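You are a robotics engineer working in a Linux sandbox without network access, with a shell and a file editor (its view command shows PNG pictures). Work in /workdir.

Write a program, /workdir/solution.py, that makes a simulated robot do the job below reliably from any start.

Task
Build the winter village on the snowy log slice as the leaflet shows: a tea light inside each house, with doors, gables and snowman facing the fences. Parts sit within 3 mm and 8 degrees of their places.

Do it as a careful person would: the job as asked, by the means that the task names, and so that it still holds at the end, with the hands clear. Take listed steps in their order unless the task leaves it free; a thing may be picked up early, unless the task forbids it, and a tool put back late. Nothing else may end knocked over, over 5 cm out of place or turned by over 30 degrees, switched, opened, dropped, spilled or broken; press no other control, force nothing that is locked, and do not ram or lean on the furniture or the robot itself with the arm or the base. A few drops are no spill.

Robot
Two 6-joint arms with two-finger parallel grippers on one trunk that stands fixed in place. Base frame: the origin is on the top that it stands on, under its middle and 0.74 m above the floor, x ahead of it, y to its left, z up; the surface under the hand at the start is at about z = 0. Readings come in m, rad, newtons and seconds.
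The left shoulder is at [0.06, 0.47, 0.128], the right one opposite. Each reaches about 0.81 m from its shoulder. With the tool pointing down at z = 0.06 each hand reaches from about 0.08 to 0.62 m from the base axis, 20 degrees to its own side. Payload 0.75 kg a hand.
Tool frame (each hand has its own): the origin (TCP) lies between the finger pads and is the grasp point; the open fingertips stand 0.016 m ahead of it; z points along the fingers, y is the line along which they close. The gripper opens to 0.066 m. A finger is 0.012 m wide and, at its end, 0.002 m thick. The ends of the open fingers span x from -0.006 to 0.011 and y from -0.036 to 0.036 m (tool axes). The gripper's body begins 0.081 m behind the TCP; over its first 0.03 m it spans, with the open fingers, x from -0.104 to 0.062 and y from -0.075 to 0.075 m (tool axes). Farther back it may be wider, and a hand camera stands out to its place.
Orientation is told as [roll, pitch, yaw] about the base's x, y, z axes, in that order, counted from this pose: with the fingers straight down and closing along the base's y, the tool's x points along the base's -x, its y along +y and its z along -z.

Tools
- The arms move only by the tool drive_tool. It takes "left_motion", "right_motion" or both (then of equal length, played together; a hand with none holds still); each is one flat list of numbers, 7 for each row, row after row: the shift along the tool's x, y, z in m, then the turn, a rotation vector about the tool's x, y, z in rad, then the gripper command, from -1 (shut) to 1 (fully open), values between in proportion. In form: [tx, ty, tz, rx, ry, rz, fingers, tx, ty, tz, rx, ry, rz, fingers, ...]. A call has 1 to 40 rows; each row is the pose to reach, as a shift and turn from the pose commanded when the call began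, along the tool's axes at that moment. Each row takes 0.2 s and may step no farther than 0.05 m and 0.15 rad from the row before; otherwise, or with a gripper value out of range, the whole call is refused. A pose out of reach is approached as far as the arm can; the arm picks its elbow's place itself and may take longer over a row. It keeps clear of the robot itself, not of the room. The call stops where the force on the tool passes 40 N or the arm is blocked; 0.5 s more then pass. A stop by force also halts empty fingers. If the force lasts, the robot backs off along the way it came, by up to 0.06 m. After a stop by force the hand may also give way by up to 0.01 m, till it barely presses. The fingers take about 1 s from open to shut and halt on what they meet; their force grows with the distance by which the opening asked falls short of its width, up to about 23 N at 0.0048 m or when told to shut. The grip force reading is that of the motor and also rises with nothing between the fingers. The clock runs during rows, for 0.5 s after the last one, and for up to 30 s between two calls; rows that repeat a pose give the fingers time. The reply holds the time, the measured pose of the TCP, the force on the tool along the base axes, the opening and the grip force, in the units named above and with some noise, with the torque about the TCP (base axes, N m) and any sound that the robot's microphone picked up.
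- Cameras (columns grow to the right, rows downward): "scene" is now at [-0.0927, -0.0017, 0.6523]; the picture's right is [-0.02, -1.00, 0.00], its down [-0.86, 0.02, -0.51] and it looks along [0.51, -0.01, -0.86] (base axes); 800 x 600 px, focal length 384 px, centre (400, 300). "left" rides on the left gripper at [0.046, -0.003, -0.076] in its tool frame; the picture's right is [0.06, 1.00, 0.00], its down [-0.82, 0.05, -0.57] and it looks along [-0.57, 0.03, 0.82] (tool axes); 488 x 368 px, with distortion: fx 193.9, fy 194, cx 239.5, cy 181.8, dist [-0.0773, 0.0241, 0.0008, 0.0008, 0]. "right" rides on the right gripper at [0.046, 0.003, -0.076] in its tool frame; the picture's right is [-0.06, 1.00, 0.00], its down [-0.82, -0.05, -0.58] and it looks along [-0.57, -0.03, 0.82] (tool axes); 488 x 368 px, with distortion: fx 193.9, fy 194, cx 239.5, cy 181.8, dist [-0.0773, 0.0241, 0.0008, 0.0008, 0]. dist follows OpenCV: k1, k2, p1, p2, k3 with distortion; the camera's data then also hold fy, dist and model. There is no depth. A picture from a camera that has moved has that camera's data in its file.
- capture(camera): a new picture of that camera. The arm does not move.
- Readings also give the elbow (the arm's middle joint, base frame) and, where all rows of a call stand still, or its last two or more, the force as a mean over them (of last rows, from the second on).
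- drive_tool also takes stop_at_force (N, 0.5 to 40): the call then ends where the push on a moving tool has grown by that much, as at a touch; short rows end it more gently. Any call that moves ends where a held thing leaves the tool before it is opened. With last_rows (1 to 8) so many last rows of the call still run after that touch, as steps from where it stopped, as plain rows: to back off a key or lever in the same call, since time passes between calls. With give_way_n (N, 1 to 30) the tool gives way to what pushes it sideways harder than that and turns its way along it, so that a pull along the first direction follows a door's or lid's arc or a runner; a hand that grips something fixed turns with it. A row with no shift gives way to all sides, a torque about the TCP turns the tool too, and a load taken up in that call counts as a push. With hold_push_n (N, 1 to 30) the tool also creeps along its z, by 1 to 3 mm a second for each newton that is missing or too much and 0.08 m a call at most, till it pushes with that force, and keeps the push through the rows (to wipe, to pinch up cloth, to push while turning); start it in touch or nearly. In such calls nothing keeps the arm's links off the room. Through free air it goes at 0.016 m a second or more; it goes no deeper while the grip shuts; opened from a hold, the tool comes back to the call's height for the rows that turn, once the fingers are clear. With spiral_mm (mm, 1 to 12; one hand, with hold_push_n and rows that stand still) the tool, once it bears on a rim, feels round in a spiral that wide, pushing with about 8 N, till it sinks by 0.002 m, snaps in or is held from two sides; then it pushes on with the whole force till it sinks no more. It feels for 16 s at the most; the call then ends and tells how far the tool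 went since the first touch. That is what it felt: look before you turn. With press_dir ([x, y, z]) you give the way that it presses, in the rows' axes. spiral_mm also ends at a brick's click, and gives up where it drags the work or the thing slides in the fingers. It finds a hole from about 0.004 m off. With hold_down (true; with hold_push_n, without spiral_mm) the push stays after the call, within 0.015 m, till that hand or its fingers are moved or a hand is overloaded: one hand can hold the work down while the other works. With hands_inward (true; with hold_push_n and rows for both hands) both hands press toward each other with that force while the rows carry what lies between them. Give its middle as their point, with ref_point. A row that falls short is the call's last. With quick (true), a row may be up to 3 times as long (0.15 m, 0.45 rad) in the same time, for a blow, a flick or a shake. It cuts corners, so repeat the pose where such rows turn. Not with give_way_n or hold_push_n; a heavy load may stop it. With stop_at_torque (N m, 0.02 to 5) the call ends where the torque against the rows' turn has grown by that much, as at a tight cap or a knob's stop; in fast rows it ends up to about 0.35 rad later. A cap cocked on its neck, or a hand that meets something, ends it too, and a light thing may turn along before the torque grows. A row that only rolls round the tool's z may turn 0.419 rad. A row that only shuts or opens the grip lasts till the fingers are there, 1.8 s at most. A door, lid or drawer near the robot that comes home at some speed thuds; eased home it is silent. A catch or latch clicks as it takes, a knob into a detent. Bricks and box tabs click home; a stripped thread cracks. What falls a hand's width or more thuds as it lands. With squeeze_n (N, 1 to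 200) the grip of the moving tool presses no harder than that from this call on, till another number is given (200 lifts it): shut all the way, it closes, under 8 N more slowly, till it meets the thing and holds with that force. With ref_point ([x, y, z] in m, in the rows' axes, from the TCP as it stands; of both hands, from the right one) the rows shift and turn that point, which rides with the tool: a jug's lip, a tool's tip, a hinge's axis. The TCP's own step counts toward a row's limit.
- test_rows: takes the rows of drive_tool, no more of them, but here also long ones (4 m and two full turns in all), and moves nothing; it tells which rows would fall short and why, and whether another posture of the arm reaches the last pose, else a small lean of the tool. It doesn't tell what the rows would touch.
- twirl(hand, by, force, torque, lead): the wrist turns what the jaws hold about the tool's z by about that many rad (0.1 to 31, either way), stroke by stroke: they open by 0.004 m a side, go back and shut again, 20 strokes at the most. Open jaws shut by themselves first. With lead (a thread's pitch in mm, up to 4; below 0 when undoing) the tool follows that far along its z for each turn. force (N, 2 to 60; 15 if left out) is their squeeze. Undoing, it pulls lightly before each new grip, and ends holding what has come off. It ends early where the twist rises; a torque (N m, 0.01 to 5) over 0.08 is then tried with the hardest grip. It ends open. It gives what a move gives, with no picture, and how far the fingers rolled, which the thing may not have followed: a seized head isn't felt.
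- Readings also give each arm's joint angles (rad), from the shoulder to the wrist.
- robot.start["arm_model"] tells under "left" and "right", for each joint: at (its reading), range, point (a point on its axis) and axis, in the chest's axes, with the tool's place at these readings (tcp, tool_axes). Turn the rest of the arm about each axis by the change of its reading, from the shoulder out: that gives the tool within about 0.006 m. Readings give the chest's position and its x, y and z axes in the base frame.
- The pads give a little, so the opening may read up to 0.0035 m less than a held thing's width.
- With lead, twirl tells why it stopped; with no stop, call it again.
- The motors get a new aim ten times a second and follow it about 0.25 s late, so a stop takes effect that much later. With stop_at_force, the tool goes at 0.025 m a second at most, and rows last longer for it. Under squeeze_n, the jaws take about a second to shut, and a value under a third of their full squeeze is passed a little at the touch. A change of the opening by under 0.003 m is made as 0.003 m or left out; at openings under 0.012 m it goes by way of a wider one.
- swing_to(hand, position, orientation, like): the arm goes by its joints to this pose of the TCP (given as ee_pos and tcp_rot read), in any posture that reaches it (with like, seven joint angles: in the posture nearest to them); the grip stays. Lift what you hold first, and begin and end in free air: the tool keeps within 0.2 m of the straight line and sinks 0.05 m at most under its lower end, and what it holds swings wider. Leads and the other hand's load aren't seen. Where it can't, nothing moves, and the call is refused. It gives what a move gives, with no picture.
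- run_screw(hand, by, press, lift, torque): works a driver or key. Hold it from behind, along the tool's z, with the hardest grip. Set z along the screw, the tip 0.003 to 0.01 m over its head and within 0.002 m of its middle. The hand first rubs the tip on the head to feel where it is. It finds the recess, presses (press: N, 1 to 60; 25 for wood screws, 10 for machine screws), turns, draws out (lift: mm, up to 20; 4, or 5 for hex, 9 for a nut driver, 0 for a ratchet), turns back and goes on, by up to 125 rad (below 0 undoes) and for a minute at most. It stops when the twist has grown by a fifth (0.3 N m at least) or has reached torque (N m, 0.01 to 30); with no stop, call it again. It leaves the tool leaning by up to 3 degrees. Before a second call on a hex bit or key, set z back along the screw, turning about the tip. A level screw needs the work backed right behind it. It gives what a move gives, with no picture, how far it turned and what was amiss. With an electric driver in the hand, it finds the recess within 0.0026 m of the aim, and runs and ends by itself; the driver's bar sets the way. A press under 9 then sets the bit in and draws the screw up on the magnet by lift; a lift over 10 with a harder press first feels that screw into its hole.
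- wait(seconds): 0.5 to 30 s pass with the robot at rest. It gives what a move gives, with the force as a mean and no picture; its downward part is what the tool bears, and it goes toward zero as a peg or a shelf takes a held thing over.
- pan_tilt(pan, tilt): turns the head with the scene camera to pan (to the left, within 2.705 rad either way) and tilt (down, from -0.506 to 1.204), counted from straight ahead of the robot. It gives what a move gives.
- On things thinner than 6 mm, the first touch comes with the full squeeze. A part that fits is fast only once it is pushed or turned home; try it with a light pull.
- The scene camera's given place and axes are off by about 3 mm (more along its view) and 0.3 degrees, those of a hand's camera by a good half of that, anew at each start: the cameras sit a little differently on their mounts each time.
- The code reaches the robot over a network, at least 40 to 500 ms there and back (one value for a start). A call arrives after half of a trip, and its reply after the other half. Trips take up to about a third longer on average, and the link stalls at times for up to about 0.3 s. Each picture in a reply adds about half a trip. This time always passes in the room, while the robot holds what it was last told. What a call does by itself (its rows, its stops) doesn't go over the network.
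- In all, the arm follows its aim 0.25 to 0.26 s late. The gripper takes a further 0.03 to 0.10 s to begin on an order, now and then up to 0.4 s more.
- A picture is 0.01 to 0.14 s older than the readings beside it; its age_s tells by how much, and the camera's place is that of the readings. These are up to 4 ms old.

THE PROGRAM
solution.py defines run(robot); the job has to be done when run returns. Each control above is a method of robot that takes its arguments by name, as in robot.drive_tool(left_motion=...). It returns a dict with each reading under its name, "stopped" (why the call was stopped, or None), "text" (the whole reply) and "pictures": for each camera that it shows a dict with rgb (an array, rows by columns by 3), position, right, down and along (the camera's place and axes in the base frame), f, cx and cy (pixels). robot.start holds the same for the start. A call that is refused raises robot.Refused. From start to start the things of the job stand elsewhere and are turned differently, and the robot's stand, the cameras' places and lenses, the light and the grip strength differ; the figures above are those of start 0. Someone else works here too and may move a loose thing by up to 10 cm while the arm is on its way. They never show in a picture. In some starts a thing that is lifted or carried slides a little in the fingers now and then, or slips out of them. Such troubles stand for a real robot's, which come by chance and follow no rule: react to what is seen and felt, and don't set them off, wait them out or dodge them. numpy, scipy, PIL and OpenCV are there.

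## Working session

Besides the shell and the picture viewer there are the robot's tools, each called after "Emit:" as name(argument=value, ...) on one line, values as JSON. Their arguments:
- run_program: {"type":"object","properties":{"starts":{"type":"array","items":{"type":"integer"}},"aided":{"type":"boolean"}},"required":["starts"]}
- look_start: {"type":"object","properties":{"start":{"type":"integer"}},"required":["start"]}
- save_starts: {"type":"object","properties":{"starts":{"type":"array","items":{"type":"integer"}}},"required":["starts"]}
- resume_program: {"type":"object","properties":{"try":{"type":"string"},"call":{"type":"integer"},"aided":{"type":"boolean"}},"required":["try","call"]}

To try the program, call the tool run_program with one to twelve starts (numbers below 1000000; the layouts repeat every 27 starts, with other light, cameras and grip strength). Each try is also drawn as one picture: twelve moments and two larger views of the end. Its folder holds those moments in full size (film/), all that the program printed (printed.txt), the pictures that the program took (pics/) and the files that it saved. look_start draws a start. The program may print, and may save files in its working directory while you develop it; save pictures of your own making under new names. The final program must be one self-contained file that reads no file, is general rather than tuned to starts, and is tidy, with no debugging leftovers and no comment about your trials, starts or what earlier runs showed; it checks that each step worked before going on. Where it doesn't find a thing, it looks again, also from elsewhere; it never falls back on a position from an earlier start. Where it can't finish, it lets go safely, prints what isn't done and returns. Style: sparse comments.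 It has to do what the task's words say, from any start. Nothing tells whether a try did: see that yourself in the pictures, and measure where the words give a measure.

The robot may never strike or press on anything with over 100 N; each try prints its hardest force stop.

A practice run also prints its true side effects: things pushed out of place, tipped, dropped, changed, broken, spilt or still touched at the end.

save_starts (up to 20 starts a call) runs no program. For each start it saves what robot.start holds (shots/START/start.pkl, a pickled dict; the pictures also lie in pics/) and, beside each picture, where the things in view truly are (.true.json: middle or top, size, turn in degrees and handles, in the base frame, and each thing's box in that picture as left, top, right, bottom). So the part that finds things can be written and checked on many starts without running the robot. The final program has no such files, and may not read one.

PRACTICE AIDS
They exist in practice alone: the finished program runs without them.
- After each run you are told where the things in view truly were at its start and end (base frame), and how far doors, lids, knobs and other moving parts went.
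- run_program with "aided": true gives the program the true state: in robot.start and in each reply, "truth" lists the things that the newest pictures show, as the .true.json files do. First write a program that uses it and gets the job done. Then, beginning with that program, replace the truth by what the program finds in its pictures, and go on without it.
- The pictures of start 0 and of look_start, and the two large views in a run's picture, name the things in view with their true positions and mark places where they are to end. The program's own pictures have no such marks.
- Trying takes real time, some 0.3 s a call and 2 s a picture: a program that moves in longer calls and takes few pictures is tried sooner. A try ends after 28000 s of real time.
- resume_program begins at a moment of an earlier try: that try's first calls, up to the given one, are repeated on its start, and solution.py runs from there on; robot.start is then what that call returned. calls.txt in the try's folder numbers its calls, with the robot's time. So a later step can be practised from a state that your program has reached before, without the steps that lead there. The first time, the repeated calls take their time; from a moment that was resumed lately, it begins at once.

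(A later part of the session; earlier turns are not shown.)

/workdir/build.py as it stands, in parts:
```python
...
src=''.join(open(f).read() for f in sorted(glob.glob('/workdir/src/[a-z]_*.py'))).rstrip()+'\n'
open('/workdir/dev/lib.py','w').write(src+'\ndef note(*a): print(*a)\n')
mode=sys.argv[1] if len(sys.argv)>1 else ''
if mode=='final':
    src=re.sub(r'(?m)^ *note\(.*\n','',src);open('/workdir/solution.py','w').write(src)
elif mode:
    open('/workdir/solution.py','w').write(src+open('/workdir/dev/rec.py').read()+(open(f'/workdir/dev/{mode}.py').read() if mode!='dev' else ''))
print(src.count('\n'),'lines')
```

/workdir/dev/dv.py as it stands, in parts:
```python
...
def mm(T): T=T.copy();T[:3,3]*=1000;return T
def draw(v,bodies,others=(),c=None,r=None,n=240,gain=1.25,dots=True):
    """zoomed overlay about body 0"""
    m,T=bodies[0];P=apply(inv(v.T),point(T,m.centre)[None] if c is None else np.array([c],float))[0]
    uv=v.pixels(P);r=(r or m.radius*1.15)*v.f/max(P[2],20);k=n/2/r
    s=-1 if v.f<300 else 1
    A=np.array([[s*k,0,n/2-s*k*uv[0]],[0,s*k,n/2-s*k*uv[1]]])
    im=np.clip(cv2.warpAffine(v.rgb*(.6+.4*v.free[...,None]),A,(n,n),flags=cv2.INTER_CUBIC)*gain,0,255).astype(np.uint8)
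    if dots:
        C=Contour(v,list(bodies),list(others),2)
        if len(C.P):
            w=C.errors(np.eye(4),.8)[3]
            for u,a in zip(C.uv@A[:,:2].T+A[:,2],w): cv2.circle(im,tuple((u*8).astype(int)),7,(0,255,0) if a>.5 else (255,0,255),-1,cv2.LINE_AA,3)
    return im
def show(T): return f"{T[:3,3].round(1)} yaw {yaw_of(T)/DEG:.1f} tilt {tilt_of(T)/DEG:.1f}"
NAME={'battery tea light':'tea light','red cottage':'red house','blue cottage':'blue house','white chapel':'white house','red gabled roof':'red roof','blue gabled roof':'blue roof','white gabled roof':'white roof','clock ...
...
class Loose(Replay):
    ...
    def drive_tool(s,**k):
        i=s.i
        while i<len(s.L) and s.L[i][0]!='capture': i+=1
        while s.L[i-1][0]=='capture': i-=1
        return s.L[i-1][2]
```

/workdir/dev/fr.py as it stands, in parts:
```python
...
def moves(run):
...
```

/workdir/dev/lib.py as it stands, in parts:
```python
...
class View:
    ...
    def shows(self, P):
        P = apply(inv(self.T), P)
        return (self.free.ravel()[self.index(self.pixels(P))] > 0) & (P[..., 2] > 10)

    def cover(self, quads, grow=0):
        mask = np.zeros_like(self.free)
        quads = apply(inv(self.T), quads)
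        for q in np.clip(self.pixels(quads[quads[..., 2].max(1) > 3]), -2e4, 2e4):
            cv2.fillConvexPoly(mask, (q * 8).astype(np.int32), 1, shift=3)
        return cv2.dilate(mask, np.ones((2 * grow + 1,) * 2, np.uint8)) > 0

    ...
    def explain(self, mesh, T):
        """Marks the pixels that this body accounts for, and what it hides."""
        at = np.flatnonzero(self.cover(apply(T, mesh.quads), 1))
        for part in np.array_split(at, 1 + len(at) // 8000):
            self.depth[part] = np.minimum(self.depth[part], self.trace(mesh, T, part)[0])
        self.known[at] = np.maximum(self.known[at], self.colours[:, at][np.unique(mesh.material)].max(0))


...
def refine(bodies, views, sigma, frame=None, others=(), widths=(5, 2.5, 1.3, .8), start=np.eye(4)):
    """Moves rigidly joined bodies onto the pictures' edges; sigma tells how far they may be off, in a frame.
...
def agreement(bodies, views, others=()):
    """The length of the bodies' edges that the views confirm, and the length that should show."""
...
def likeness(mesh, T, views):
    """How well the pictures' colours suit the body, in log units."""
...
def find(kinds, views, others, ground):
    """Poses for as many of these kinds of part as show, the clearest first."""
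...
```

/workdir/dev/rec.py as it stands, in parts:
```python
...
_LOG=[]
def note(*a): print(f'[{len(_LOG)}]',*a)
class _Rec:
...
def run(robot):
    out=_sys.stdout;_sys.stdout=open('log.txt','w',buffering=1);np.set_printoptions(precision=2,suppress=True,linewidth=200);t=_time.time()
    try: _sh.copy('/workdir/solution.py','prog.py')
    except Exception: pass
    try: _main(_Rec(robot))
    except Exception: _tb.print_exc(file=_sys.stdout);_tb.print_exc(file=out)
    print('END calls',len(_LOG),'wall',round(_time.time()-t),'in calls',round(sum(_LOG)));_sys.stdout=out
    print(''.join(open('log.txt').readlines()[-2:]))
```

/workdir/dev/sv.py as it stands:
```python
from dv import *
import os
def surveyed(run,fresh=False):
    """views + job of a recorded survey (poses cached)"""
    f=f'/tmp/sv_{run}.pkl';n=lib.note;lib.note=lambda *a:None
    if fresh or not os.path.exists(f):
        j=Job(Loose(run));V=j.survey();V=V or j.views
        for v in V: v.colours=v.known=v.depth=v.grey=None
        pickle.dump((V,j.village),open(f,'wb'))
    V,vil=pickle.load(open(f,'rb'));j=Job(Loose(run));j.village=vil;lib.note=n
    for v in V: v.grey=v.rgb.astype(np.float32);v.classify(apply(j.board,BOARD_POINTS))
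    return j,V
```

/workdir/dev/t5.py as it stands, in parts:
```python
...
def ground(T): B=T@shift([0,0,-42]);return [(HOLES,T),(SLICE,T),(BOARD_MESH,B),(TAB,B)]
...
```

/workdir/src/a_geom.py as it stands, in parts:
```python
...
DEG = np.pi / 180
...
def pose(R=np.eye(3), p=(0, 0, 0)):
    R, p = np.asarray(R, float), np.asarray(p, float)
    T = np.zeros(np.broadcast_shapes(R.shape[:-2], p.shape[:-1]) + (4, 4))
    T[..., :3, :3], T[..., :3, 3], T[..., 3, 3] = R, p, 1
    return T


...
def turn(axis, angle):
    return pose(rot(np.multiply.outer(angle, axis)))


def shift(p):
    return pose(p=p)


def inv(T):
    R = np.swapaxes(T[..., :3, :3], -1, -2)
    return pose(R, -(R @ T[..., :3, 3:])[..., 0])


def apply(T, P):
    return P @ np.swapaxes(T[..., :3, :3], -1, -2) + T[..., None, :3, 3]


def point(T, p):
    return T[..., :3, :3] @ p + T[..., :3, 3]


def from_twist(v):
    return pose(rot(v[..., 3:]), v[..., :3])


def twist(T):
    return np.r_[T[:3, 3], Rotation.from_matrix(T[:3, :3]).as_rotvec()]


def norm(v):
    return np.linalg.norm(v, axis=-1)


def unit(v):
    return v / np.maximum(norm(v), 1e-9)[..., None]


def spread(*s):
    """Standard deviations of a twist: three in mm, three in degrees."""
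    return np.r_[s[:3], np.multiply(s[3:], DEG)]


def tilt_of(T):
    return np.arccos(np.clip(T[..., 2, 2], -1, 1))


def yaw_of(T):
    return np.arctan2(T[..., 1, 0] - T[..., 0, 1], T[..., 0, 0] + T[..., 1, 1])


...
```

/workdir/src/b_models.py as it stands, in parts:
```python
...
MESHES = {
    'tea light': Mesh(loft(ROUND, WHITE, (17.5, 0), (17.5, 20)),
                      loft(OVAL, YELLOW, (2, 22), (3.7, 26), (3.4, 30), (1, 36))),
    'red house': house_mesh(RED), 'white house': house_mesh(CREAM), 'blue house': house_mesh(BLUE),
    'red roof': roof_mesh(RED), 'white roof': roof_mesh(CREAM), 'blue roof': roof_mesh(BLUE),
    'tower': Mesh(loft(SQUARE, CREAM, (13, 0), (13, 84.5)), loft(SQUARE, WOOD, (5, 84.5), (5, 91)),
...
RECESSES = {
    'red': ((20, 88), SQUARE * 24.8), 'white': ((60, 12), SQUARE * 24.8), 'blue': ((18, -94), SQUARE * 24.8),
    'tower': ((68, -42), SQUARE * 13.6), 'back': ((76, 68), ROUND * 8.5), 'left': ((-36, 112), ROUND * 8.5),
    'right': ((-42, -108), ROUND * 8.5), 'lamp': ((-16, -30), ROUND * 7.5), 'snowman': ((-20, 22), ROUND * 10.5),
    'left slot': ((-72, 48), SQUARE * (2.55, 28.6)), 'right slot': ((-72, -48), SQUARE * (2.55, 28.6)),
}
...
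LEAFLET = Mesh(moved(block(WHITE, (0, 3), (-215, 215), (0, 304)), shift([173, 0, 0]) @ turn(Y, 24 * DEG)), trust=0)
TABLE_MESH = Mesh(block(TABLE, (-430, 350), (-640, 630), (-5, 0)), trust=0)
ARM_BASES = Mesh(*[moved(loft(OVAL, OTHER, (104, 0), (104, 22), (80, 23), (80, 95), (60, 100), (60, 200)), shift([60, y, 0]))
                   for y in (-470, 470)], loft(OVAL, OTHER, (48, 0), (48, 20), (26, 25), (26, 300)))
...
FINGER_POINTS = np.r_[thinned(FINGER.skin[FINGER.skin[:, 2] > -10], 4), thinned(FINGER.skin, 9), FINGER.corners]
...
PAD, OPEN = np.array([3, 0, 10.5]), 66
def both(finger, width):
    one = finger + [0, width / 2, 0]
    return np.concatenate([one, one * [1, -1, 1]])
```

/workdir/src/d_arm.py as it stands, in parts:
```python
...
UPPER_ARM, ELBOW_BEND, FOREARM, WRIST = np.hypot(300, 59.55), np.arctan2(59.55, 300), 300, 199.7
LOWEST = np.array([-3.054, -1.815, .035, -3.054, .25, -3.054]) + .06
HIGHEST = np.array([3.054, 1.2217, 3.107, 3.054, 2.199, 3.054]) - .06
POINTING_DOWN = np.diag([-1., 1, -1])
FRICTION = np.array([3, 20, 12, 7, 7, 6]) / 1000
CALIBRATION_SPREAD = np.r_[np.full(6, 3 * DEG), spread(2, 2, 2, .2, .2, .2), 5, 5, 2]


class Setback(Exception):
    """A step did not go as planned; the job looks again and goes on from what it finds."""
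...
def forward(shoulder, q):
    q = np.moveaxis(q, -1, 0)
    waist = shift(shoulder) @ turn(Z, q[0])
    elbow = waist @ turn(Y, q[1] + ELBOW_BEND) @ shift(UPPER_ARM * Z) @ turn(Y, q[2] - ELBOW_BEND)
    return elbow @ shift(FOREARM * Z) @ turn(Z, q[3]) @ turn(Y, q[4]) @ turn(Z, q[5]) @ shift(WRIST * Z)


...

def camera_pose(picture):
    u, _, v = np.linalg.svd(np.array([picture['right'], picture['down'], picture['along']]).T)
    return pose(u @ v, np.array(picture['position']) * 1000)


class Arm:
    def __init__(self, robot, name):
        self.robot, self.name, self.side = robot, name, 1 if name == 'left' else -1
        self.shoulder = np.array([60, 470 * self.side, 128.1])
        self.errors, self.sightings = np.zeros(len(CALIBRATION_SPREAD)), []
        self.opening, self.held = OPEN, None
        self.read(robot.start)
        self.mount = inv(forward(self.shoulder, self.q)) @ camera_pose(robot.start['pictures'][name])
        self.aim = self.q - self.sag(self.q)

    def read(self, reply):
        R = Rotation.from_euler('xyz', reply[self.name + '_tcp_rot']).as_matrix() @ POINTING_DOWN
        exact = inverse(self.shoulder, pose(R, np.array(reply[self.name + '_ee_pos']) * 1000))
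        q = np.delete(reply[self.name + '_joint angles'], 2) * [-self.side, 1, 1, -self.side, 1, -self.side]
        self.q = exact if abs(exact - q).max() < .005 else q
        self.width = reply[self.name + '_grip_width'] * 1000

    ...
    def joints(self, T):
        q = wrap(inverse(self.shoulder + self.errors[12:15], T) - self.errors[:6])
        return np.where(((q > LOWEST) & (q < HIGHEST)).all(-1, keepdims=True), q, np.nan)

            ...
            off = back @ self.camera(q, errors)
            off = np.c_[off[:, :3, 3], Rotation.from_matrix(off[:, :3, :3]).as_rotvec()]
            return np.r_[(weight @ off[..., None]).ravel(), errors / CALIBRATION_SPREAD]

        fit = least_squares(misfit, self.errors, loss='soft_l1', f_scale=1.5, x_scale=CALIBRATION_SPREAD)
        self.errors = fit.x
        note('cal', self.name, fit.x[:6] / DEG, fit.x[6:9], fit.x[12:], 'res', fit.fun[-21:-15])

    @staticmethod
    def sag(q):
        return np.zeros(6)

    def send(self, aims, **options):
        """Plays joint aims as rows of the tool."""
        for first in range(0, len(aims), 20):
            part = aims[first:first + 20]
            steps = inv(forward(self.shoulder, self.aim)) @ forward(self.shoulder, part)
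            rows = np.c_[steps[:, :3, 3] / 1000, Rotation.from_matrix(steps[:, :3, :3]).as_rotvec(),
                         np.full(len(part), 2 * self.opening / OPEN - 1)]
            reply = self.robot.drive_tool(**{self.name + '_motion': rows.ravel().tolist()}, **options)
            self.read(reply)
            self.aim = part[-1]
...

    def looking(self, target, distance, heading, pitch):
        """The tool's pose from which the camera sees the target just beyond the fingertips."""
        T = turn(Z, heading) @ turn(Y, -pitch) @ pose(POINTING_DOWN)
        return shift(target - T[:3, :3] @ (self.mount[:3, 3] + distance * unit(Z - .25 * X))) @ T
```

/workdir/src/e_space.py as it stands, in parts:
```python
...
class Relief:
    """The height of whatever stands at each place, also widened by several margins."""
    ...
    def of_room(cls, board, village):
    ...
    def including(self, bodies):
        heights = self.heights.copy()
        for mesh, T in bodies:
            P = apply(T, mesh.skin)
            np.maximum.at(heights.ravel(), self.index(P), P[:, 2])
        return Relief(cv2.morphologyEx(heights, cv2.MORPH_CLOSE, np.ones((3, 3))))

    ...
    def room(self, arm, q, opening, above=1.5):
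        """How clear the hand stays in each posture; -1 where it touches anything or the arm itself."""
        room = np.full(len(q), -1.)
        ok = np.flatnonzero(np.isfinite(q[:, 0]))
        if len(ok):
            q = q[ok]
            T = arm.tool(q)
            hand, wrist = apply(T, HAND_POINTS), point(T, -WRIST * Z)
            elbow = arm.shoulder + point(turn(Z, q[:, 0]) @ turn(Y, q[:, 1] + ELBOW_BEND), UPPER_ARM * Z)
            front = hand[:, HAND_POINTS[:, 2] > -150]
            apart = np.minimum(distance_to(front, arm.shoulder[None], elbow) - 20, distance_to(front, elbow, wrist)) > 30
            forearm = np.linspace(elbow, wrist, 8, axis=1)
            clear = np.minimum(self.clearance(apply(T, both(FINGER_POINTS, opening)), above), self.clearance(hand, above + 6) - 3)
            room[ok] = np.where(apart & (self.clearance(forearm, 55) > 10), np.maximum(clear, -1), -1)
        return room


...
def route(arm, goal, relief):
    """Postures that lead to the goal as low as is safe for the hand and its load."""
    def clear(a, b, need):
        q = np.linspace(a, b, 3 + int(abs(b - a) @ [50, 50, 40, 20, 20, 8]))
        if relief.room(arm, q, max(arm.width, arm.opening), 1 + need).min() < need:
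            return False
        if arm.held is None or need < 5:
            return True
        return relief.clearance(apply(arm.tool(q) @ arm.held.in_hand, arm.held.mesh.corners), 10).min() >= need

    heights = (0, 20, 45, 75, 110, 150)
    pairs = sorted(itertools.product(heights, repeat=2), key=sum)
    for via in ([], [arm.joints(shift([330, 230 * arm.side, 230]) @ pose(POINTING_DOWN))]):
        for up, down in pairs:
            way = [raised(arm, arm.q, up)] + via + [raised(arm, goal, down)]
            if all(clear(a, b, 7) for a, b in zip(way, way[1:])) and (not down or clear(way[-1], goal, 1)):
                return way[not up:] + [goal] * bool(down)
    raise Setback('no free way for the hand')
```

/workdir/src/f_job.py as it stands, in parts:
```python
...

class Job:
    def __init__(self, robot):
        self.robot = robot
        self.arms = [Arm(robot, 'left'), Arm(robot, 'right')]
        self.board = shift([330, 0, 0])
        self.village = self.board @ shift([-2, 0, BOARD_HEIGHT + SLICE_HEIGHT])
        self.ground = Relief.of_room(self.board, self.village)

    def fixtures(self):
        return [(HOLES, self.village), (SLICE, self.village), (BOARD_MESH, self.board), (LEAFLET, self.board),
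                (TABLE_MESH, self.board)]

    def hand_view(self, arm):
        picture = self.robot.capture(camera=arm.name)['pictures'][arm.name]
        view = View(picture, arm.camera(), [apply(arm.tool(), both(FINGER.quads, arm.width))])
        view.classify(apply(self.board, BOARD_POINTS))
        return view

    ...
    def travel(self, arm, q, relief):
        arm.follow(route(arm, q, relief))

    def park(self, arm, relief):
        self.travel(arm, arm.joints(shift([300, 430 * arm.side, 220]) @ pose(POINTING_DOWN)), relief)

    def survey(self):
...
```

```bash
cd /workdir && python - <<'E'
p='src/d_arm.py';s=open(p).read()
s=s.replace('''FRICTION = np.array([3, 20, 12, 7, 7, 6]) / 1000
CALIBRATION_SPREAD = np.r_[np.full(6, 3 * DEG), spread(2, 2, 2, .2, .2, .2), 5, 5, 2]
''','''JITTER = np.array([1.2, 1.8, 3, 1.5, 1.7, 1.5]) / 1000
CALIBRATION_SPREAD = np.r_[np.array([1.2, .8, .8, 3, 1.5, 4]) * DEG, spread(2, 2, 2, .2, .2, .2), 5, 5, 2]
''')
s=s.replace('''def camera_pose(''','''def sag(q):
    """How far gravity moves each joint from its aim."""
    return np.array([0, .02 * np.sin(q[1] + ELBOW_BEND) + .007 * np.sin(q[1] + q[2] + q[4]), 0, 0, 0, 0])


def friction(q):
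    """How far each joint's aim has to lead it before it moves."""
    load = np.sin(q[1] + ELBOW_BEND) + .7 * np.sin(q[1] + q[2]) + .3 * np.sin(q[1] + q[2] + q[4])
    return np.array([1.8, 8 + 8.5 * max(load, 0), 5.5, 1.5, 2.5, 2.3]) / 1000


def camera_pose(''')
s=s.replace("        self.aim = self.q - self.sag(self.q)\n\n    def read","        self.aim, self.bias = self.q, -sag(self.q)\n\n    def read")
a=s.index("    @staticmethod\n    def sag");b=s.index("    def looking")
s=s[:a]+'''    def slack(self):
        """How far each joint's aim pulls ahead of it."""
        return self.aim + sag(self.q) + self.bias - self.q

    def send(self, aims, touching=False, **options):
        """Plays joint aims as rows of the tool. In free air, what the joints then read corrects their bias."""
        before, trail = self.q, np.r_[[self.aim], aims]
        for first in range(0, len(aims), 40):
            part = aims[first:first + 40]
            steps = inv(forward(self.shoulder, self.aim)) @ forward(self.shoulder, part)
            rows = np.c_[steps[:, :3, 3] / 1000, Rotation.from_matrix(steps[:, :3, :3]).as_rotvec(),
                         np.full(len(part), 2 * self.opening / OPEN - 1)]
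            reply = self.robot.drive_tool(**{self.name + '_motion': rows.ravel().tolist()}, **options)
            self.read(reply)
            self.aim = part[-1]
            if reply['stopped']:
                self.aim = self.q
                raise Setback(reply['stopped'])
        if not touching:
            limit, lead = friction(self.q), self.aim - before + sag(before) + self.bias
            lead = np.clip(self.slack(), -limit, limit)
            driven = np.sign(trail[-1] - trail[max(0, len(trail) - 5):][0]) * (self.q - before) > .002
            driven &= np.sign(trail[-1] - trail[max(0, len(trail) - 3):][0]) == np.sign(self.q - before)
            self.bias = self.bias + np.where(driven, np.sign(self.q - before) * limit, lead) - self.slack()

    def follow(self, way, step=40, rest=1, **options):
        """Moves through joint readings, leading each joint by its friction."""
        aims, before, lead = [self.aim], self.q, np.clip(self.slack(), -friction(self.q), friction(self.q))
        for q in way:
            turned = np.where(abs(q - before) > .0006, np.sign(q - before) * friction(q), lead)
            if abs(turned - lead).max() > .015:
                aims.append(before + .8 * turned - sag(before) - self.bias)
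            before, lead = q, turned
            for count in itertools.count(1):
                stretch = np.linspace(aims[-1], q + lead - sag(q) - self.bias, count + 1)
                T = forward(self.shoulder, stretch)
                hops = inv(T[:-1]) @ T[1:]
                if norm(hops[:, :3, 3]).max() < step and Rotation.from_matrix(hops[:, :3, :3]).magnitude().max() < .14:
                    break
            aims += list(stretch[1:])
        self.send(np.array(aims[1:] + aims[-1:] * rest), **options)

    def glide(self, T, step=12, **options):
        """Moves the tool straight to a pose."""
        start = self.tool()
        change = twist(inv(start) @ T)
        way = self.joints(start @ from_twist(np.linspace(0, 1, 2 + int(norm(change[:3]) / 30))[1:, None] * change))
        if not abs(way - self.q).max() < 1:
            raise Setback('a pose is out of reach')
        self.follow(way, step, **options)

    def jacobian(self, at):
        T = self.tool(self.q + np.r_[np.zeros((1, 6)), 1e-5 * np.eye(6)])
        return offset(T[0], T[1:], at).T / 1e-5

    def settle(self, goal, at, tolerance, tries=5, hovering=False):
        """Brings a point of the tool to where the goal has it, with those joints that spoil least by their jitter.
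        When hovering, the shoulder is left to close the gap later. Returns the error that is left."""
        for tried in range(tries + 1):
            J, error = self.jacobian(at) / tolerance[:, None], offset(self.tool(), goal, at) / tolerance
            options = []
            for used in itertools.product((False, True), repeat=6):
                used, change = np.array(used), np.zeros(6)
                free = used | (np.arange(6) == 1) & hovering
                change[free] = np.linalg.lstsq(J[:, free], error, rcond=None)[0]
                left = error - J @ change
                options.append((left @ left + ((J * JITTER * used) ** 2).sum() + .05 * used.sum(), change * used, left))
            left, change = options[0][2], min(options, key=lambda o: o[0])[1]
            note('settle', left * tolerance / spread(1, 1, 1, 1, 1, 1), change * 1000, self.slack() * 1000)
            if max(norm(left[:2]), abs(left[2:]).max()) < 1 or not change.any() or tried == tries:
                return left * tolerance
            self.follow([self.q + change], 12, rest=0)

    def relax(self):
        self.send((self.aim - self.slack())[None], touching=True)

    def grip(self, opening, **options):
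        self.opening = min(opening, OPEN)
        self.send(self.aim[None], touching=True, **options)

'''+s[b:]
s=s.replace('''            limit, lead = friction(self.q), self.aim - before + sag(before) + self.bias
            lead = np.clip(self.slack(), -limit, limit)
            driven = np.sign(trail[-1] - trail[max(0, len(trail) - 5):][0]) * (self.q - before) > .002
            driven &= np.sign(trail[-1] - trail[max(0, len(trail) - 3):][0]) == np.sign(self.q - before)
            self.bias = self.bias + np.where(driven, np.sign(self.q - before) * limit, lead) - self.slack()
''','''            limit, way = friction(self.q), np.sign(trail[-1] - trail[-3:][0])
            lead = np.where(way * (self.q - before) > .002, way * limit, np.clip(self.slack(), -limit, limit))
            self.bias = self.bias + lead - self.slack()
''')
open(p,'w').write(s)
p='src/a_geom.py';s=open(p).read()
s=s.replace('''def norm(v):''','''def offset(A, B, at):
    """How a point of frame A has to shift, and the frame to turn, to get to B."""
    R = B[..., :3, :3] @ np.swapaxes(A[..., :3, :3], -1, -2)
    return np.concatenate([point(B, at) - point(A, at), Rotation.from_matrix(R).as_rotvec()], -1)


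def norm(v):''')
open(p,'w').write(s)
E
mv src/f_job.py src/g_job.py
cat > src/f_grasp.py <<'E'
# ---------------------------------------------------------------- grasps

# Into how many equal positions a full turn divides, the squeeze in N, and the tool's best lean in degrees.
HANDLING = {'light': (24, 12, 0), 'house': (1, 14, 0), 'roof': (2, 14, 0), 'tower': (4, 14, 0), 'spire': (4, 14, 0),
            'fir': (24, 6, 25), 'lamp': (24, 12, 0), 'snowman': (1, 12, 0), 'fence': (2, 14, 0)}

# Height of the pads, width, first heading and step between headings of the jaws, greatest lean, and a cost.
GRIPS = {
    'light': [(16.5, 35, 0, 15, 30, 0), (10, 35, 0, 15, 120, 3)], 'house': [(34, 48, 0, 90, 40, 0), (25, 48, 0, 90, 180, 1)],
    'roof': [(15, 51, 90, 180, 180, 0), (10, 58.6, 0, 180, 180, 6)], 'tower': [(66, 26, 0, 90, 60, 0), (45, 26, 0, 90, 180, 1)],
    'spire': [(8.5, 29, 0, 90, 120, 0)], 'green fir': [(28, 34, 0, 15, 120, 0)], 'teal fir': [(27, 28, 0, 15, 120, 0)],
    'lamp': [(63, 15, 0, 15, 120, 0)], 'snowman': [(54, 12.4, 0, 15, 30, 0), (22.5, 25.4, 0, 15, 120, 2)],
    'fence': [(24, 4, 90, 180, 180, 0), (20, 56, 0, 180, 120, 6)],
}
APPROACH = 45


class Part:
    def __init__(self, kind, T):
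        self.kind, self.family, self.mesh, self.T = kind, kind.split()[-1], MESHES[kind], T
        self.symmetry, self.squeeze, self.lean = HANDLING[self.family]
        self.views, self.in_hand, self.place = [], None, None

    @property
    def body(self):
        return self.mesh, self.T

    @property
    def centre(self):
        return point(self.T, self.mesh.centre)

    def grasps(self):
        """The tool's poses in the part's frame, the widths held and their costs."""
        found = [(turn(Z, heading * DEG) @ shift(height * Z) @ turn(Y, -lean * DEG) @ pose(POINTING_DOWN) @ shift(-PAD),
                  width, cost + ((lean - self.lean) / 22) ** 2 / (1 + abs(lean - self.lean) / 50))
                 for height, width, first, step, limit, cost in GRIPS.get(self.kind) or GRIPS[self.family]
                 for heading in range(first, 360, step) for lean in np.arange(-limit, limit + 1, 7.5) // 7.5 * 7.5]
        return (np.array(a) for a in zip(*found))


def backed(T, distance):
    """The tool's pose drawn back as steeply as its fingers allow."""
    across = T[..., :3, 1]
    return shift(distance * unit(Z - across * across[..., 2:])) @ T


def posture_cost(arm, T):
    """How awkward each of the tool's poses is, with the way to it, and the joints for it."""
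    cost, q = np.full(len(T), np.inf), np.full((len(T), 6), np.nan)
    ok = np.flatnonzero((T[:, 2, 2] < -.45) & (abs(T[:, 2, 1]) < .65))
    if len(ok):
        q[ok], back = arm.joints(T[ok]), arm.joints(backed(T[ok], APPROACH))
        near = np.minimum(q[ok] - LOWEST, HIGHEST - q[ok]).min(1)
        bent = np.minimum(q[ok, 2], back[:, 2]) - ELBOW_BEND
        cost[ok] = (3 * (1 + T[ok, 2, 2]) + 2 * T[ok, 2, 1] ** 2 + 4 * np.exp(-near / .08) + 12 * np.exp(-(bent - .28) / .1)
                    + 3 * np.exp(-(q[ok, 4] - .25) / .2) + .05 * q[ok, 5] ** 2)
        cost[ok[~(abs(back - q[ok]).max(1) < .7)]] = np.inf
    return cost, q


def openings(arm, q, widths, relief, least):
    """The best opening for each posture, and a cost for how tight it is."""
    costs = []
    for spare in (least, 12, 22):
        spare = np.minimum(spare, OPEN - widths)
        room = relief.room(arm, q, widths + spare, 1)
        costs.append((np.where(room < 0, np.inf, 5 / (1 + room) + 12 / spare), widths + spare))
    costs = np.array(costs)
    return costs[costs[:, 0].argmin(0), :, np.arange(len(q))].T


class Plan:
    """The cheapest way for one of the arms to take a part and bring it to one of the target poses."""

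    def __init__(self, arms, part, targets, relief, extra=0):
        self.cost, self.part = np.inf, part
        grasps, widths, own = part.grasps()
        for arm in arms:
            cost, q = posture_cost(arm, part.T @ grasps)
            ok = np.flatnonzero(cost + own < self.cost)
            tight, opening = openings(arm, q[ok], widths[ok], relief, 8)
            cost = (cost + own)[ok] + tight
            ok, cost, opening = (a[cost < self.cost] for a in (ok, cost, opening))
            there, q = posture_cost(arm, (targets[:, None] @ grasps[ok]).reshape(-1, 4, 4))
            total = (there.reshape(len(targets), len(ok)) + cost + np.reshape(extra, (-1, 1))).ravel()
            order = np.argsort(total)[:3000]
            for batch in np.array_split(order, 1 + len(order) // 150):
                if not len(batch) or total[batch[0]] + .9 >= self.cost:
                    break
                tight, release = openings(arm, q[batch], widths[ok[batch % len(ok)]], relief, 6)
                i = (total[batch] + tight).argmin()
                if total[batch[i]] + tight[i] < self.cost:
                    target, n = divmod(batch[i], len(ok))
                    self.cost, self.arm, self.target = total[batch[i]] + tight[i], arm, targets[target]
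                    self.grasp, self.width, self.opening, self.release = grasps[ok[n]], widths[ok[n]], opening[n], release[i]


E
python - <<'E'
p='/workdir/src/b_models.py';s=open(p).read()
s=s.replace('''    one = finger + [0, width / 2, 0]
    return np.concatenate([one, one * [1, -1, 1]])''','''    one = finger + np.multiply.outer(width, Y / 2)[..., None, :]
    return np.concatenate([one, one * [1, -1, 1]], np.ndim(width))''')
open(p,'w').write(s)
p='/workdir/src/e_space.py';s=open(p).read()
s=s.replace("both(FINGER_POINTS, opening))","both(FINGER_POINTS, np.broadcast_to(opening, len(room))[ok]))")
s=s.replace("    heights = (0, 20","    if not np.isfinite(goal).all():\n        raise Setback('a pose is out of reach')\n    heights = (0, 20")
open(p,'w').write(s)
p='/workdir/src/g_job.py';s=open(p).read()
s=s.replace('''

class Job:''','''
# The leaflet's steps: the part, its recess, the step that it stands on, and the heights of the rim and of its seat.
STEPS = (
    *[('tea light', colour, None, -6, -9) for colour in ('red', 'white', 'blue')],
    *[(colour + ' house', colour, None, 0, -6) for colour in ('red', 'white', 'blue')],
    *[(colour + ' roof', colour, 3 + i, 46, 40) for i, colour in enumerate(('red', 'white', 'blue'))],
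    ('tower', 'tower', None, 0, -10), ('spire', 'tower', 9, 91, 84.5),
    ('green fir', 'back', None, 0, -10), ('green fir', 'left', None, 0, -10), ('teal fir', 'right', None, 0, -10),
    ('lamp', 'lamp', None, 0, -10), ('snowman', 'snowman', None, 0, -10),
    ('fence', 'left slot', None, 0, -10), ('fence', 'right slot', None, 0, -10),
)


class Job:''')
s=s.replace("        self.ground = Relief.of_room(self.board, self.village)\n","        self.ground = Relief.of_room(self.board, self.village)\n        self.parts, self.built, self.busy = [], {}, None\n")
s=s.rstrip()+'''

    def relief(self, without=None):
        return self.ground.including([p.body for p in self.parts if p is not without and p.in_hand is None])

    def bodies(self, *without):
        return [p.body for p in self.parts if p not in without] + self.fixtures()[1:3]

    def use(self, arm):
        if self.busy not in (None, arm):
            self.park(self.busy, self.relief())
        self.busy = arm

    def locate(self, views):
        """Finds the parts that are not yet built in."""
        self.parts = list(self.built.values())
        for view in views:
            for body in self.fixtures()[:1] + self.bodies():
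                view.explain(*body)
            beyond = ~view.cover(apply(self.board, TABLE_MESH.quads)) | view.cover(apply(self.board, LEAFLET.quads))
            view.known[(beyond | view.cover(ARM_BASES.quads)).ravel()] = 255
        kinds = [step[0] for i, step in enumerate(STEPS) if i not in self.built]
        for kind, T in find(kinds, views, self.bodies(), self.ground):
            self.parts.append(Part(kind, T))
            self.parts[-1].views = [v for v in views if v.shows(self.parts[-1].centre[None])[0]]
            note('found', kind, T)

    def look_at(self, part, arm):
        """A picture from where the hand is, which has to show the part where it was."""
        view, others = self.hand_view(arm), self.bodies(part)
        lean = 2 if part.T[2, 2] < .9999 else .05
        T = refine([part.body], [view], spread(2, 2, .7, lean, lean, 3), others=others, widths=(4, 2.5, 1.3, .8))[0] @ part.T
        found, due = agreement([(part.mesh, T)], [view], others)
        note('look', part.kind, offset(part.T, T, part.mesh.centre) / spread(1, 1, 1, 1, 1, 1), found / due, due, view, [(part.mesh, T)], others)
        if found < .3 * due and due > 8:
            raise Setback(f'the {part.kind} is no longer where it was')
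        return view, T

    def face(self, part):
        """Finds which way a house's door or the snowman's nose points, looking from more sides till it is plain."""
        count, feature = (4, np.array([-25, 0, 18])) if part.family == 'house' else (36, np.array([-14, 0, 42]))
        spins = turn(Z, np.arange(count) * 2 * np.pi / count)
        scores = np.array([likeness(part.mesh, part.T @ spin, part.views) for spin in spins])
        note('face', part.kind, scores - scores.max())
        part.T = part.T @ spins[scores.argmax()]

    def seat(self, index):
        """The pose in which a step's part is to end, and how far below the rim that is."""
        _, recess, under, rim, seat = STEPS[index]
        base = self.village @ shift([*RECESSES[recess][0], 0]) if under is None else self.built[under].T
        return base @ shift(seat * Z), rim - seat

    def pick(self, plan):
        arm, part = plan.arm, plan.part
        self.use(arm)
        arm.opening = max(plan.opening, 14)
        self.travel(arm, arm.joints(backed(part.T @ plan.grasp, APPROACH)), self.relief())
        part.T = self.look_at(part, arm)[1]
        goal = part.T @ plan.grasp
        arm.glide(backed(goal, 20))
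        arm.settle(backed(goal, 20), PAD, spread(1.5, 1.5, 5, 2, 2, 2), 2)
        arm.glide(backed(goal, 2))
        arm.settle(goal, PAD, spread(.9, .9, 1, 1.5, 1.5, 1.5), 4)
        held = point(inv(arm.tool()) @ goal, PAD)
        arm.grip(0, squeeze_n=part.squeeze)
        note('grip', part.kind, held - PAD, arm.width, plan.width)
        if not -5 < arm.width - plan.width < 3 or arm.width < 1:
            raise Setback(f'the fingers did not close on the {part.kind}')
        arm.held, part.in_hand = part, shift((held - PAD) * [1, 0, 1]) @ inv(plan.grasp)
        arm.glide(shift(25 * Z) @ arm.tool(), 8)
        self.check_hold(arm, self.hand_view(arm))

    def check_hold(self, arm, view):
        """Measures how the part sits in the fingers."""
        part, tool = arm.held, arm.tool()
        part.T, others = tool @ part.in_hand, self.bodies(part)
        M = refine([part.body], [view], spread(1.5, .8, .8, 2, 5, 2), tool @ shift(PAD), others, (6, 4, 2.5, 1.3, .8))[0]
        part.T = M @ part.T
        found, due = agreement([part.body], [view], others)
        note('hold', part.kind, twist(inv(tool @ shift(PAD)) @ M @ tool @ shift(PAD)) / spread(1, 1, 1, 1, 1, 1), found / due, due, arm.width, view, [part.body], others)
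        if found < .25 * due:
            raise Setback(f'the {part.kind} is not in the fingers as it was')
        part.in_hand = inv(tool) @ part.T

    def sight(self, view, without):
        """Fits the village to a picture, so that it stands right as the arm that took it sees it."""
        built = [p for p in self.built.values() if p is not without]
        bodies = self.fixtures()[:2] + [p.body for p in built]
        others = [p.body for p in self.parts if p not in built]
        M = refine(bodies, [view], spread(1.5, 1.5, 1, .2, .2, .4), self.village, others, (4, 2.5, 1.3, .8))[0]
        self.village = M @ self.village
        for part in built:
            part.T = M @ part.T
        found, due = agreement(self.fixtures()[:2] + [p.body for p in built], [view], others)
        note('village', twist(self.village) / spread(1, 1, 1, 1, 1, 1), found / due, due)

    def lower(self, arm, goal, beyond, press):
        """Lowers the held part's foot to a pose by the shoulder, and on till it is stopped. Returns how far on it got."""
        foot, start = arm.held.in_hand[:3, 3], arm.q
        J, gap = arm.jacobian(foot)[:3], point(arm.tool(), foot)[2] - goal[2, 3]
        drop = np.eye(6)[1] / -J[2, 1]
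        sink = np.zeros(6)
        sink[[1, 4]] = np.linalg.lstsq(J[:, [1, 4]], -Z, rcond=None)[0]
        first, asked = arm.aim + (friction(start) - arm.slack()) * np.eye(6)[1], 0
        for _ in range(5):
            reached = goal[2, 3] - point(arm.tool(), foot)[2]
            if asked - gap - reached > .8 * press or reached > beyond:
                break
            path = np.linspace(asked, gap + max(reached, 0) + press + 1, 2 + int((gap + max(reached, 0) + press - asked) / 3))[1:, None]
            arm.send(first + path * drop + np.maximum(path - gap - 1.5, 0) * (sink - drop) * (reached > 1), touching=True)
            asked = path[-1, 0]
            note('lower', asked - gap, goal[:3, 3] - point(arm.tool(), foot), (arm.q - start) * 1000)
        return goal[2, 3] - point(arm.tool(), foot)[2]

    def insert(self, plan, index):
        arm, part, under = plan.arm, plan.part, STEPS[index][2]
        spin = inv(self.seat(index)[0]) @ plan.target

        def aim(height):
            seat, depth = self.seat(index)
            return seat @ spin @ shift((depth + height) * Z) @ inv(part.in_hand)

        def look():
            view = self.hand_view(arm)
            self.check_hold(arm, view)
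            self.sight(view, part)
            if under is not None:
                base = self.built[under]
                base.T = refine([base.body], [view], spread(.5, .5, .3, .2, .2, .7), None, self.bodies(base), (2, 1.3, .8))[0] @ base.T
            note('rel', twist(inv(self.seat(index)[0] @ spin) @ part.T) / spread(1, 1, 1, 1, 1, 1))

        self.travel(arm, arm.joints(aim(40 if part.family == 'house' else 25)), self.relief())
        look()
        if part.family == 'house':
            arm.settle(aim(36), part.in_hand[:3, 3], spread(1.5, 1.5, 5, 1, 1, 1), 2)
        for attempt in range(6):
            foot = part.in_hand[:3, 3]
            arm.glide(aim(9 if part.family == 'light' else 6), 8)
            arm.settle(aim(8 if part.family == 'light' else 3), foot, spread(1.2, 1.2, 1.3, .8, .8, .8), 3)
            look()
            foot = part.in_hand[:3, 3]
            seat, depth = self.seat(index)
            arm.settle(aim(0), foot, spread(.3, .3, .3, 1.5, 1.5, .4 if part.symmetry < 24 else 3), 8, hovering=True)
            reached = self.lower(arm, seat @ shift(depth * Z), depth + 8, 6)
            arm.relax()
            note('reached', part.kind, attempt, reached, depth)
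            look()
            if reached > 1.8:
                break
            arm.glide(aim(9), 8)
        else:
            raise Setback(f'the {part.kind} does not go in')
        self.let_go(arm, plan.release)
        view = self.hand_view(arm)
        self.sight(view, part)
        part.T = refine([part.body], [view], spread(1, 1, 2, 2, 2, 2), None, self.bodies(part), (4, 2.5, 1.3, .8))[0] @ part.T
        note('placed', part.kind, twist(inv(self.seat(index)[0] @ spin) @ part.T) / spread(1, 1, 1, 1, 1, 1), view, [part.body], self.bodies(part))
        self.built[index] = part

    def let_go(self, arm, opening):
        part = arm.held
        part.T = arm.tool() @ part.in_hand
        arm.grip(max(opening, 14))
        arm.held = part.in_hand = None
        arm.glide(backed(arm.tool(), 15), 5)
        arm.glide(backed(arm.tool(), 30))

    def build(self, index):
        loose = [p for p in self.parts if p.kind == STEPS[index][0] and p not in self.built.values()]
        plans = []
        for part in loose:
            if part.symmetry == 1:
                self.face(part)
            targets = self.seat(index)[0] @ turn(Z, np.arange(part.symmetry) * 2 * np.pi / part.symmetry)
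            plans.append(Plan(self.arms, part, targets, self.relief(part)))
        plan = min(plans, key=lambda p: p.cost)
        note('PLAN', index, plan.part.kind, plan.cost)
        if plan.cost > 50:
            raise Setback('no plan')
        note('grasp', plan.arm.name, plan.opening, plan.release, plan.part.T @ plan.grasp @ pose(POINTING_DOWN), plan.target @ plan.grasp @ pose(POINTING_DOWN))
        self.pick(plan)
        self.insert(plan, index)


def run(robot):
    job = Job(robot)
    job.locate(job.survey())
    for index in range(len(STEPS)):
        job.build(index)
    job.park(job.busy, job.relief())
'''
open(p,'w').write(s)
p='/workdir/dev/rec.py';s=open(p).read()
s=s.replace("def note(*a): print(f'[{len(_LOG)}]',*a)",open('/workdir/dev/dv.py').read().split('def draw')[1].split('def show')[0].join(['def _draw',''])+'''def note(*a):
    a=list(a)
    for i,x in enumerate(a):
        if isinstance(x,View):
            import os;os.makedirs('ov',exist_ok=True);im=_draw(x,a[i+1],a[i+2],n=260,r=a[i+1][0][0].radius*1.35);cv2.putText(im,f'{len(_LOG)} {a[0]}',(3,14),0,.5,(255,255,0),1)
            cv2.imwrite(f'ov/{len(_LOG):04d}_{a[0]}.jpg',im[...,::-1]);a=a[:i];break
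    def f(x):
        if isinstance(x,np.ndarray) and x.shape==(4,4): return f"<{x[0,3]:.1f} {x[1,3]:.1f} {x[2,3]:.1f} yaw {yaw_of(x)/DEG:.1f} tilt {tilt_of(x)/DEG:.1f}>"
        if isinstance(x,np.ndarray): return '['+' '.join(f'{v:.1f}' for v in x.ravel())+']'
        return f'{x:.2f}' if isinstance(x,(float,np.floating)) else x
    print(f'[{len(_LOG)}]',*map(f,a))''')
s=s.replace("except Exception: _tb.print_exc(file=_sys.stdout);_tb.print_exc(file=out)","except Exception: _tb.print_exc(file=_sys.stdout)")
open(p,'w').write(s)
E
python build.py dev; cd dev; cat > p1.py <<'E'
from sv import *
import sys
for s in map(int,sys.argv[1:]):
    j=Job(Loose(f'009_start{s}'));j.parts=[Part(k,T) for k,T in pickle.load(open(f'/tmp/found{s}.pkl','rb'))];o=[];t=time.time()
    for i,st in enumerate(STEPS):
        P=[]
        for part in [p for p in j.parts if p.kind==st[0] and p not in j.built.values()]:
            P.append(Plan(j.arms,part,j.seat(i)[0]@turn(Z,np.arange(part.symmetry)*2*np.pi/part.symmetry),j.relief(part)))
        p=min(P,key=lambda p:p.cost);f=lambda T:180-tilt_of(T)/DEG
        o.append(f"{st[0]}:{p.cost:.1f}"+(f" {p.arm.name[0]} {f(p.part.T@p.grasp):.0f}/{f(p.target@p.grasp):.0f} +{p.opening-p.width:.0f}/{p.release-p.width:.0f}" if p.cost<99 else ''))
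        p.part.T=j.seat(i)[0];j.built[i]=p.part
    print(s,round(time.time()-t),' | '.join(o))
E
export OMP_NUM_THREADS=1 OPENBLAS_NUM_THREADS=1; python p1.py 0 7 13 17 23 8
```

```text
1347 lines
0 5 tea light:2.2 l 0/0 +22/22 | tea light:4.2 l 0/0 +22/22 | tea light:inf | red house:3.7 l 11/22 +18/18 | white house:3.2 l 7/8 +18/18 | blue house:4.9 l 30/30 +18/18 | red roof:4.8 r 2/30 +15/15 | white roof:6.3 r 15/15 +8/15 | blue roof:3.3 r 22/0 +15/15 | tower:4.4 l 22/22 +22/22 | spire:3.2 r 15/15 +22/22 | green fir:6.1 l 37/38 +22/12 | green fir:2.9 l 15/15 +22/22 | teal fir:inf | lamp:2.2 r 0/0 +22/22 | snowman:2.7 r 8/8 +22/22 | fence:2.6 r 8/8 +22/22 | fence:2.3 r 0/0 +22/22
7 5 tea light:2.2 l 0/0 +22/22 | tea light:4.2 l 0/0 +22/22 | tea light:inf | red house:2.4 l 0/0 +18/18 | white house:3.8 l 8/8 +12/18 | blue house:5.4 l 30/30 +18/18 | red roof:5.1 r 30/30 +15/15 | white roof:5.6 r 35/15 +8/15 | blue roof:3.0 r 21/0 +15/15 | tower:4.5 l 23/22 +22/22 | spire:4.0 r 8/8 +12/22 | green fir:6.0 l 37/38 +22/12 | green fir:2.9 l 15/15 +22/22 | teal fir:2.9 r 15/15 +22/22 | lamp:2.2 r 0/0 +22/22 | snowman:inf | fence:2.6 r 8/8 +22/22 | fence:2.3 r 0/0 +22/22
13 5 tea light:2.2 l 0/0 +22/22 | tea light:4.8 l 26/0 +22/22 | tea light:inf | red house:2.6 l 0/0 +18/18 | white house:3.4 l 15/15 +18/18 | blue house:4.7 l 21/30 +18/18 | red roof:5.2 r 30/30 +15/15 | white roof:3.9 r 15/15 +15/15 | blue roof:3.2 r 30/0 +15/15 | tower:4.5 l 22/22 +22/22 | spire:3.0 r 7/8 +22/22 | green fir:6.1 l 38/38 +22/12 | green fir:2.9 l 15/15 +22/22 | teal fir:inf | lamp:2.2 r 0/0 +22/22 | snowman:2.8 r 8/7 +22/22 | fence:2.6 r 7/8 +22/22 | fence:2.3 r 0/0 +22/22
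17 4 tea light:2.2 l 0/0 +22/22 | tea light:4.2 l 0/0 +22/22 | tea light:inf | red house:2.6 l 0/0 +18/18 | white house:3.2 l 8/8 +18/18 | blue house:4.9 l 30/30 +18/18 | red roof:4.9 r 12/30 +15/15 | white roof:3.9 r 15/15 +15/15 | blue roof:2.9 r 0/0 +15/15 | tower:4.5 l 23/22 +22/22 | spire:3.0 r 15/15 +22/22 | green fir:6.1 l 37/38 +22/12 | green fir:inf | teal fir:2.9 r 15/15 +22/22 | lamp:2.2 r 0/0 +22/22 | snowman:2.8 r 8/7 +22/22 | fence:2.6 r 7/8 +22/22 | fence:2.3 r 0/0 +22/22
23 5 tea light:2.3 l 0/0 +22/22 | tea light:4.3 l 0/0 +22/22 | tea light:inf | red house:2.7 l 0/0 +18/18 | white house:inf | blue house:4.9 l 30/30 +18/18 | red roof:18.0 r 28/60 +7/7 | white roof:4.1 r 15/15 +15/15 | blue roof:2.8 r 0/0 +15/15 | tower:4.5 l 30/30 +22/22 | spire:3.0 r 15/15 +22/22 | green fir:6.1 l 38/38 +22/12 | green fir:2.8 l 15/15 +22/22 | teal fir:2.8 r 15/15 +22/22 | lamp:2.2 r 0/0 +22/22 | snowman:inf | fence:2.6 r 8/8 +22/22 | fence:2.3 r 0/0 +22/22
8 4 tea light:2.3 l 0/0 +22/22 | tea light:4.2 l 0/0 +22/22 | tea light:inf | red house:2.9 l 17/0 +18/18 | white house:4.5 l 26/15 +18/18 | blue house:4.8 l 30/30 +18/18 | red roof:5.1 r 30/30 +15/15 | white roof:4.1 r 16/15 +15/15 | blue roof:2.9 r 0/0 +15/15 | tower:4.5 l 23/22 +22/22 | spire:3.0 r 7/8 +22/22 | green fir:6.0 l 37/37 +22/12 | green fir:2.9 l 15/15 +22/22 | teal fir:2.9 r 15/15 +22/22 | lamp:2.2 r 0/0 +22/22 | snowman:inf | fence:2.6 r 8/8 +22/22 | fence:2.3 r 0/0 +22/22/workdir/dev/lib.py:1054: RuntimeWarning: divide by zero encountered in divide
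  costs.append((np.where(room < 0, np.inf, 5 / (1 + room) + 12 / spare), widths + spare))
```

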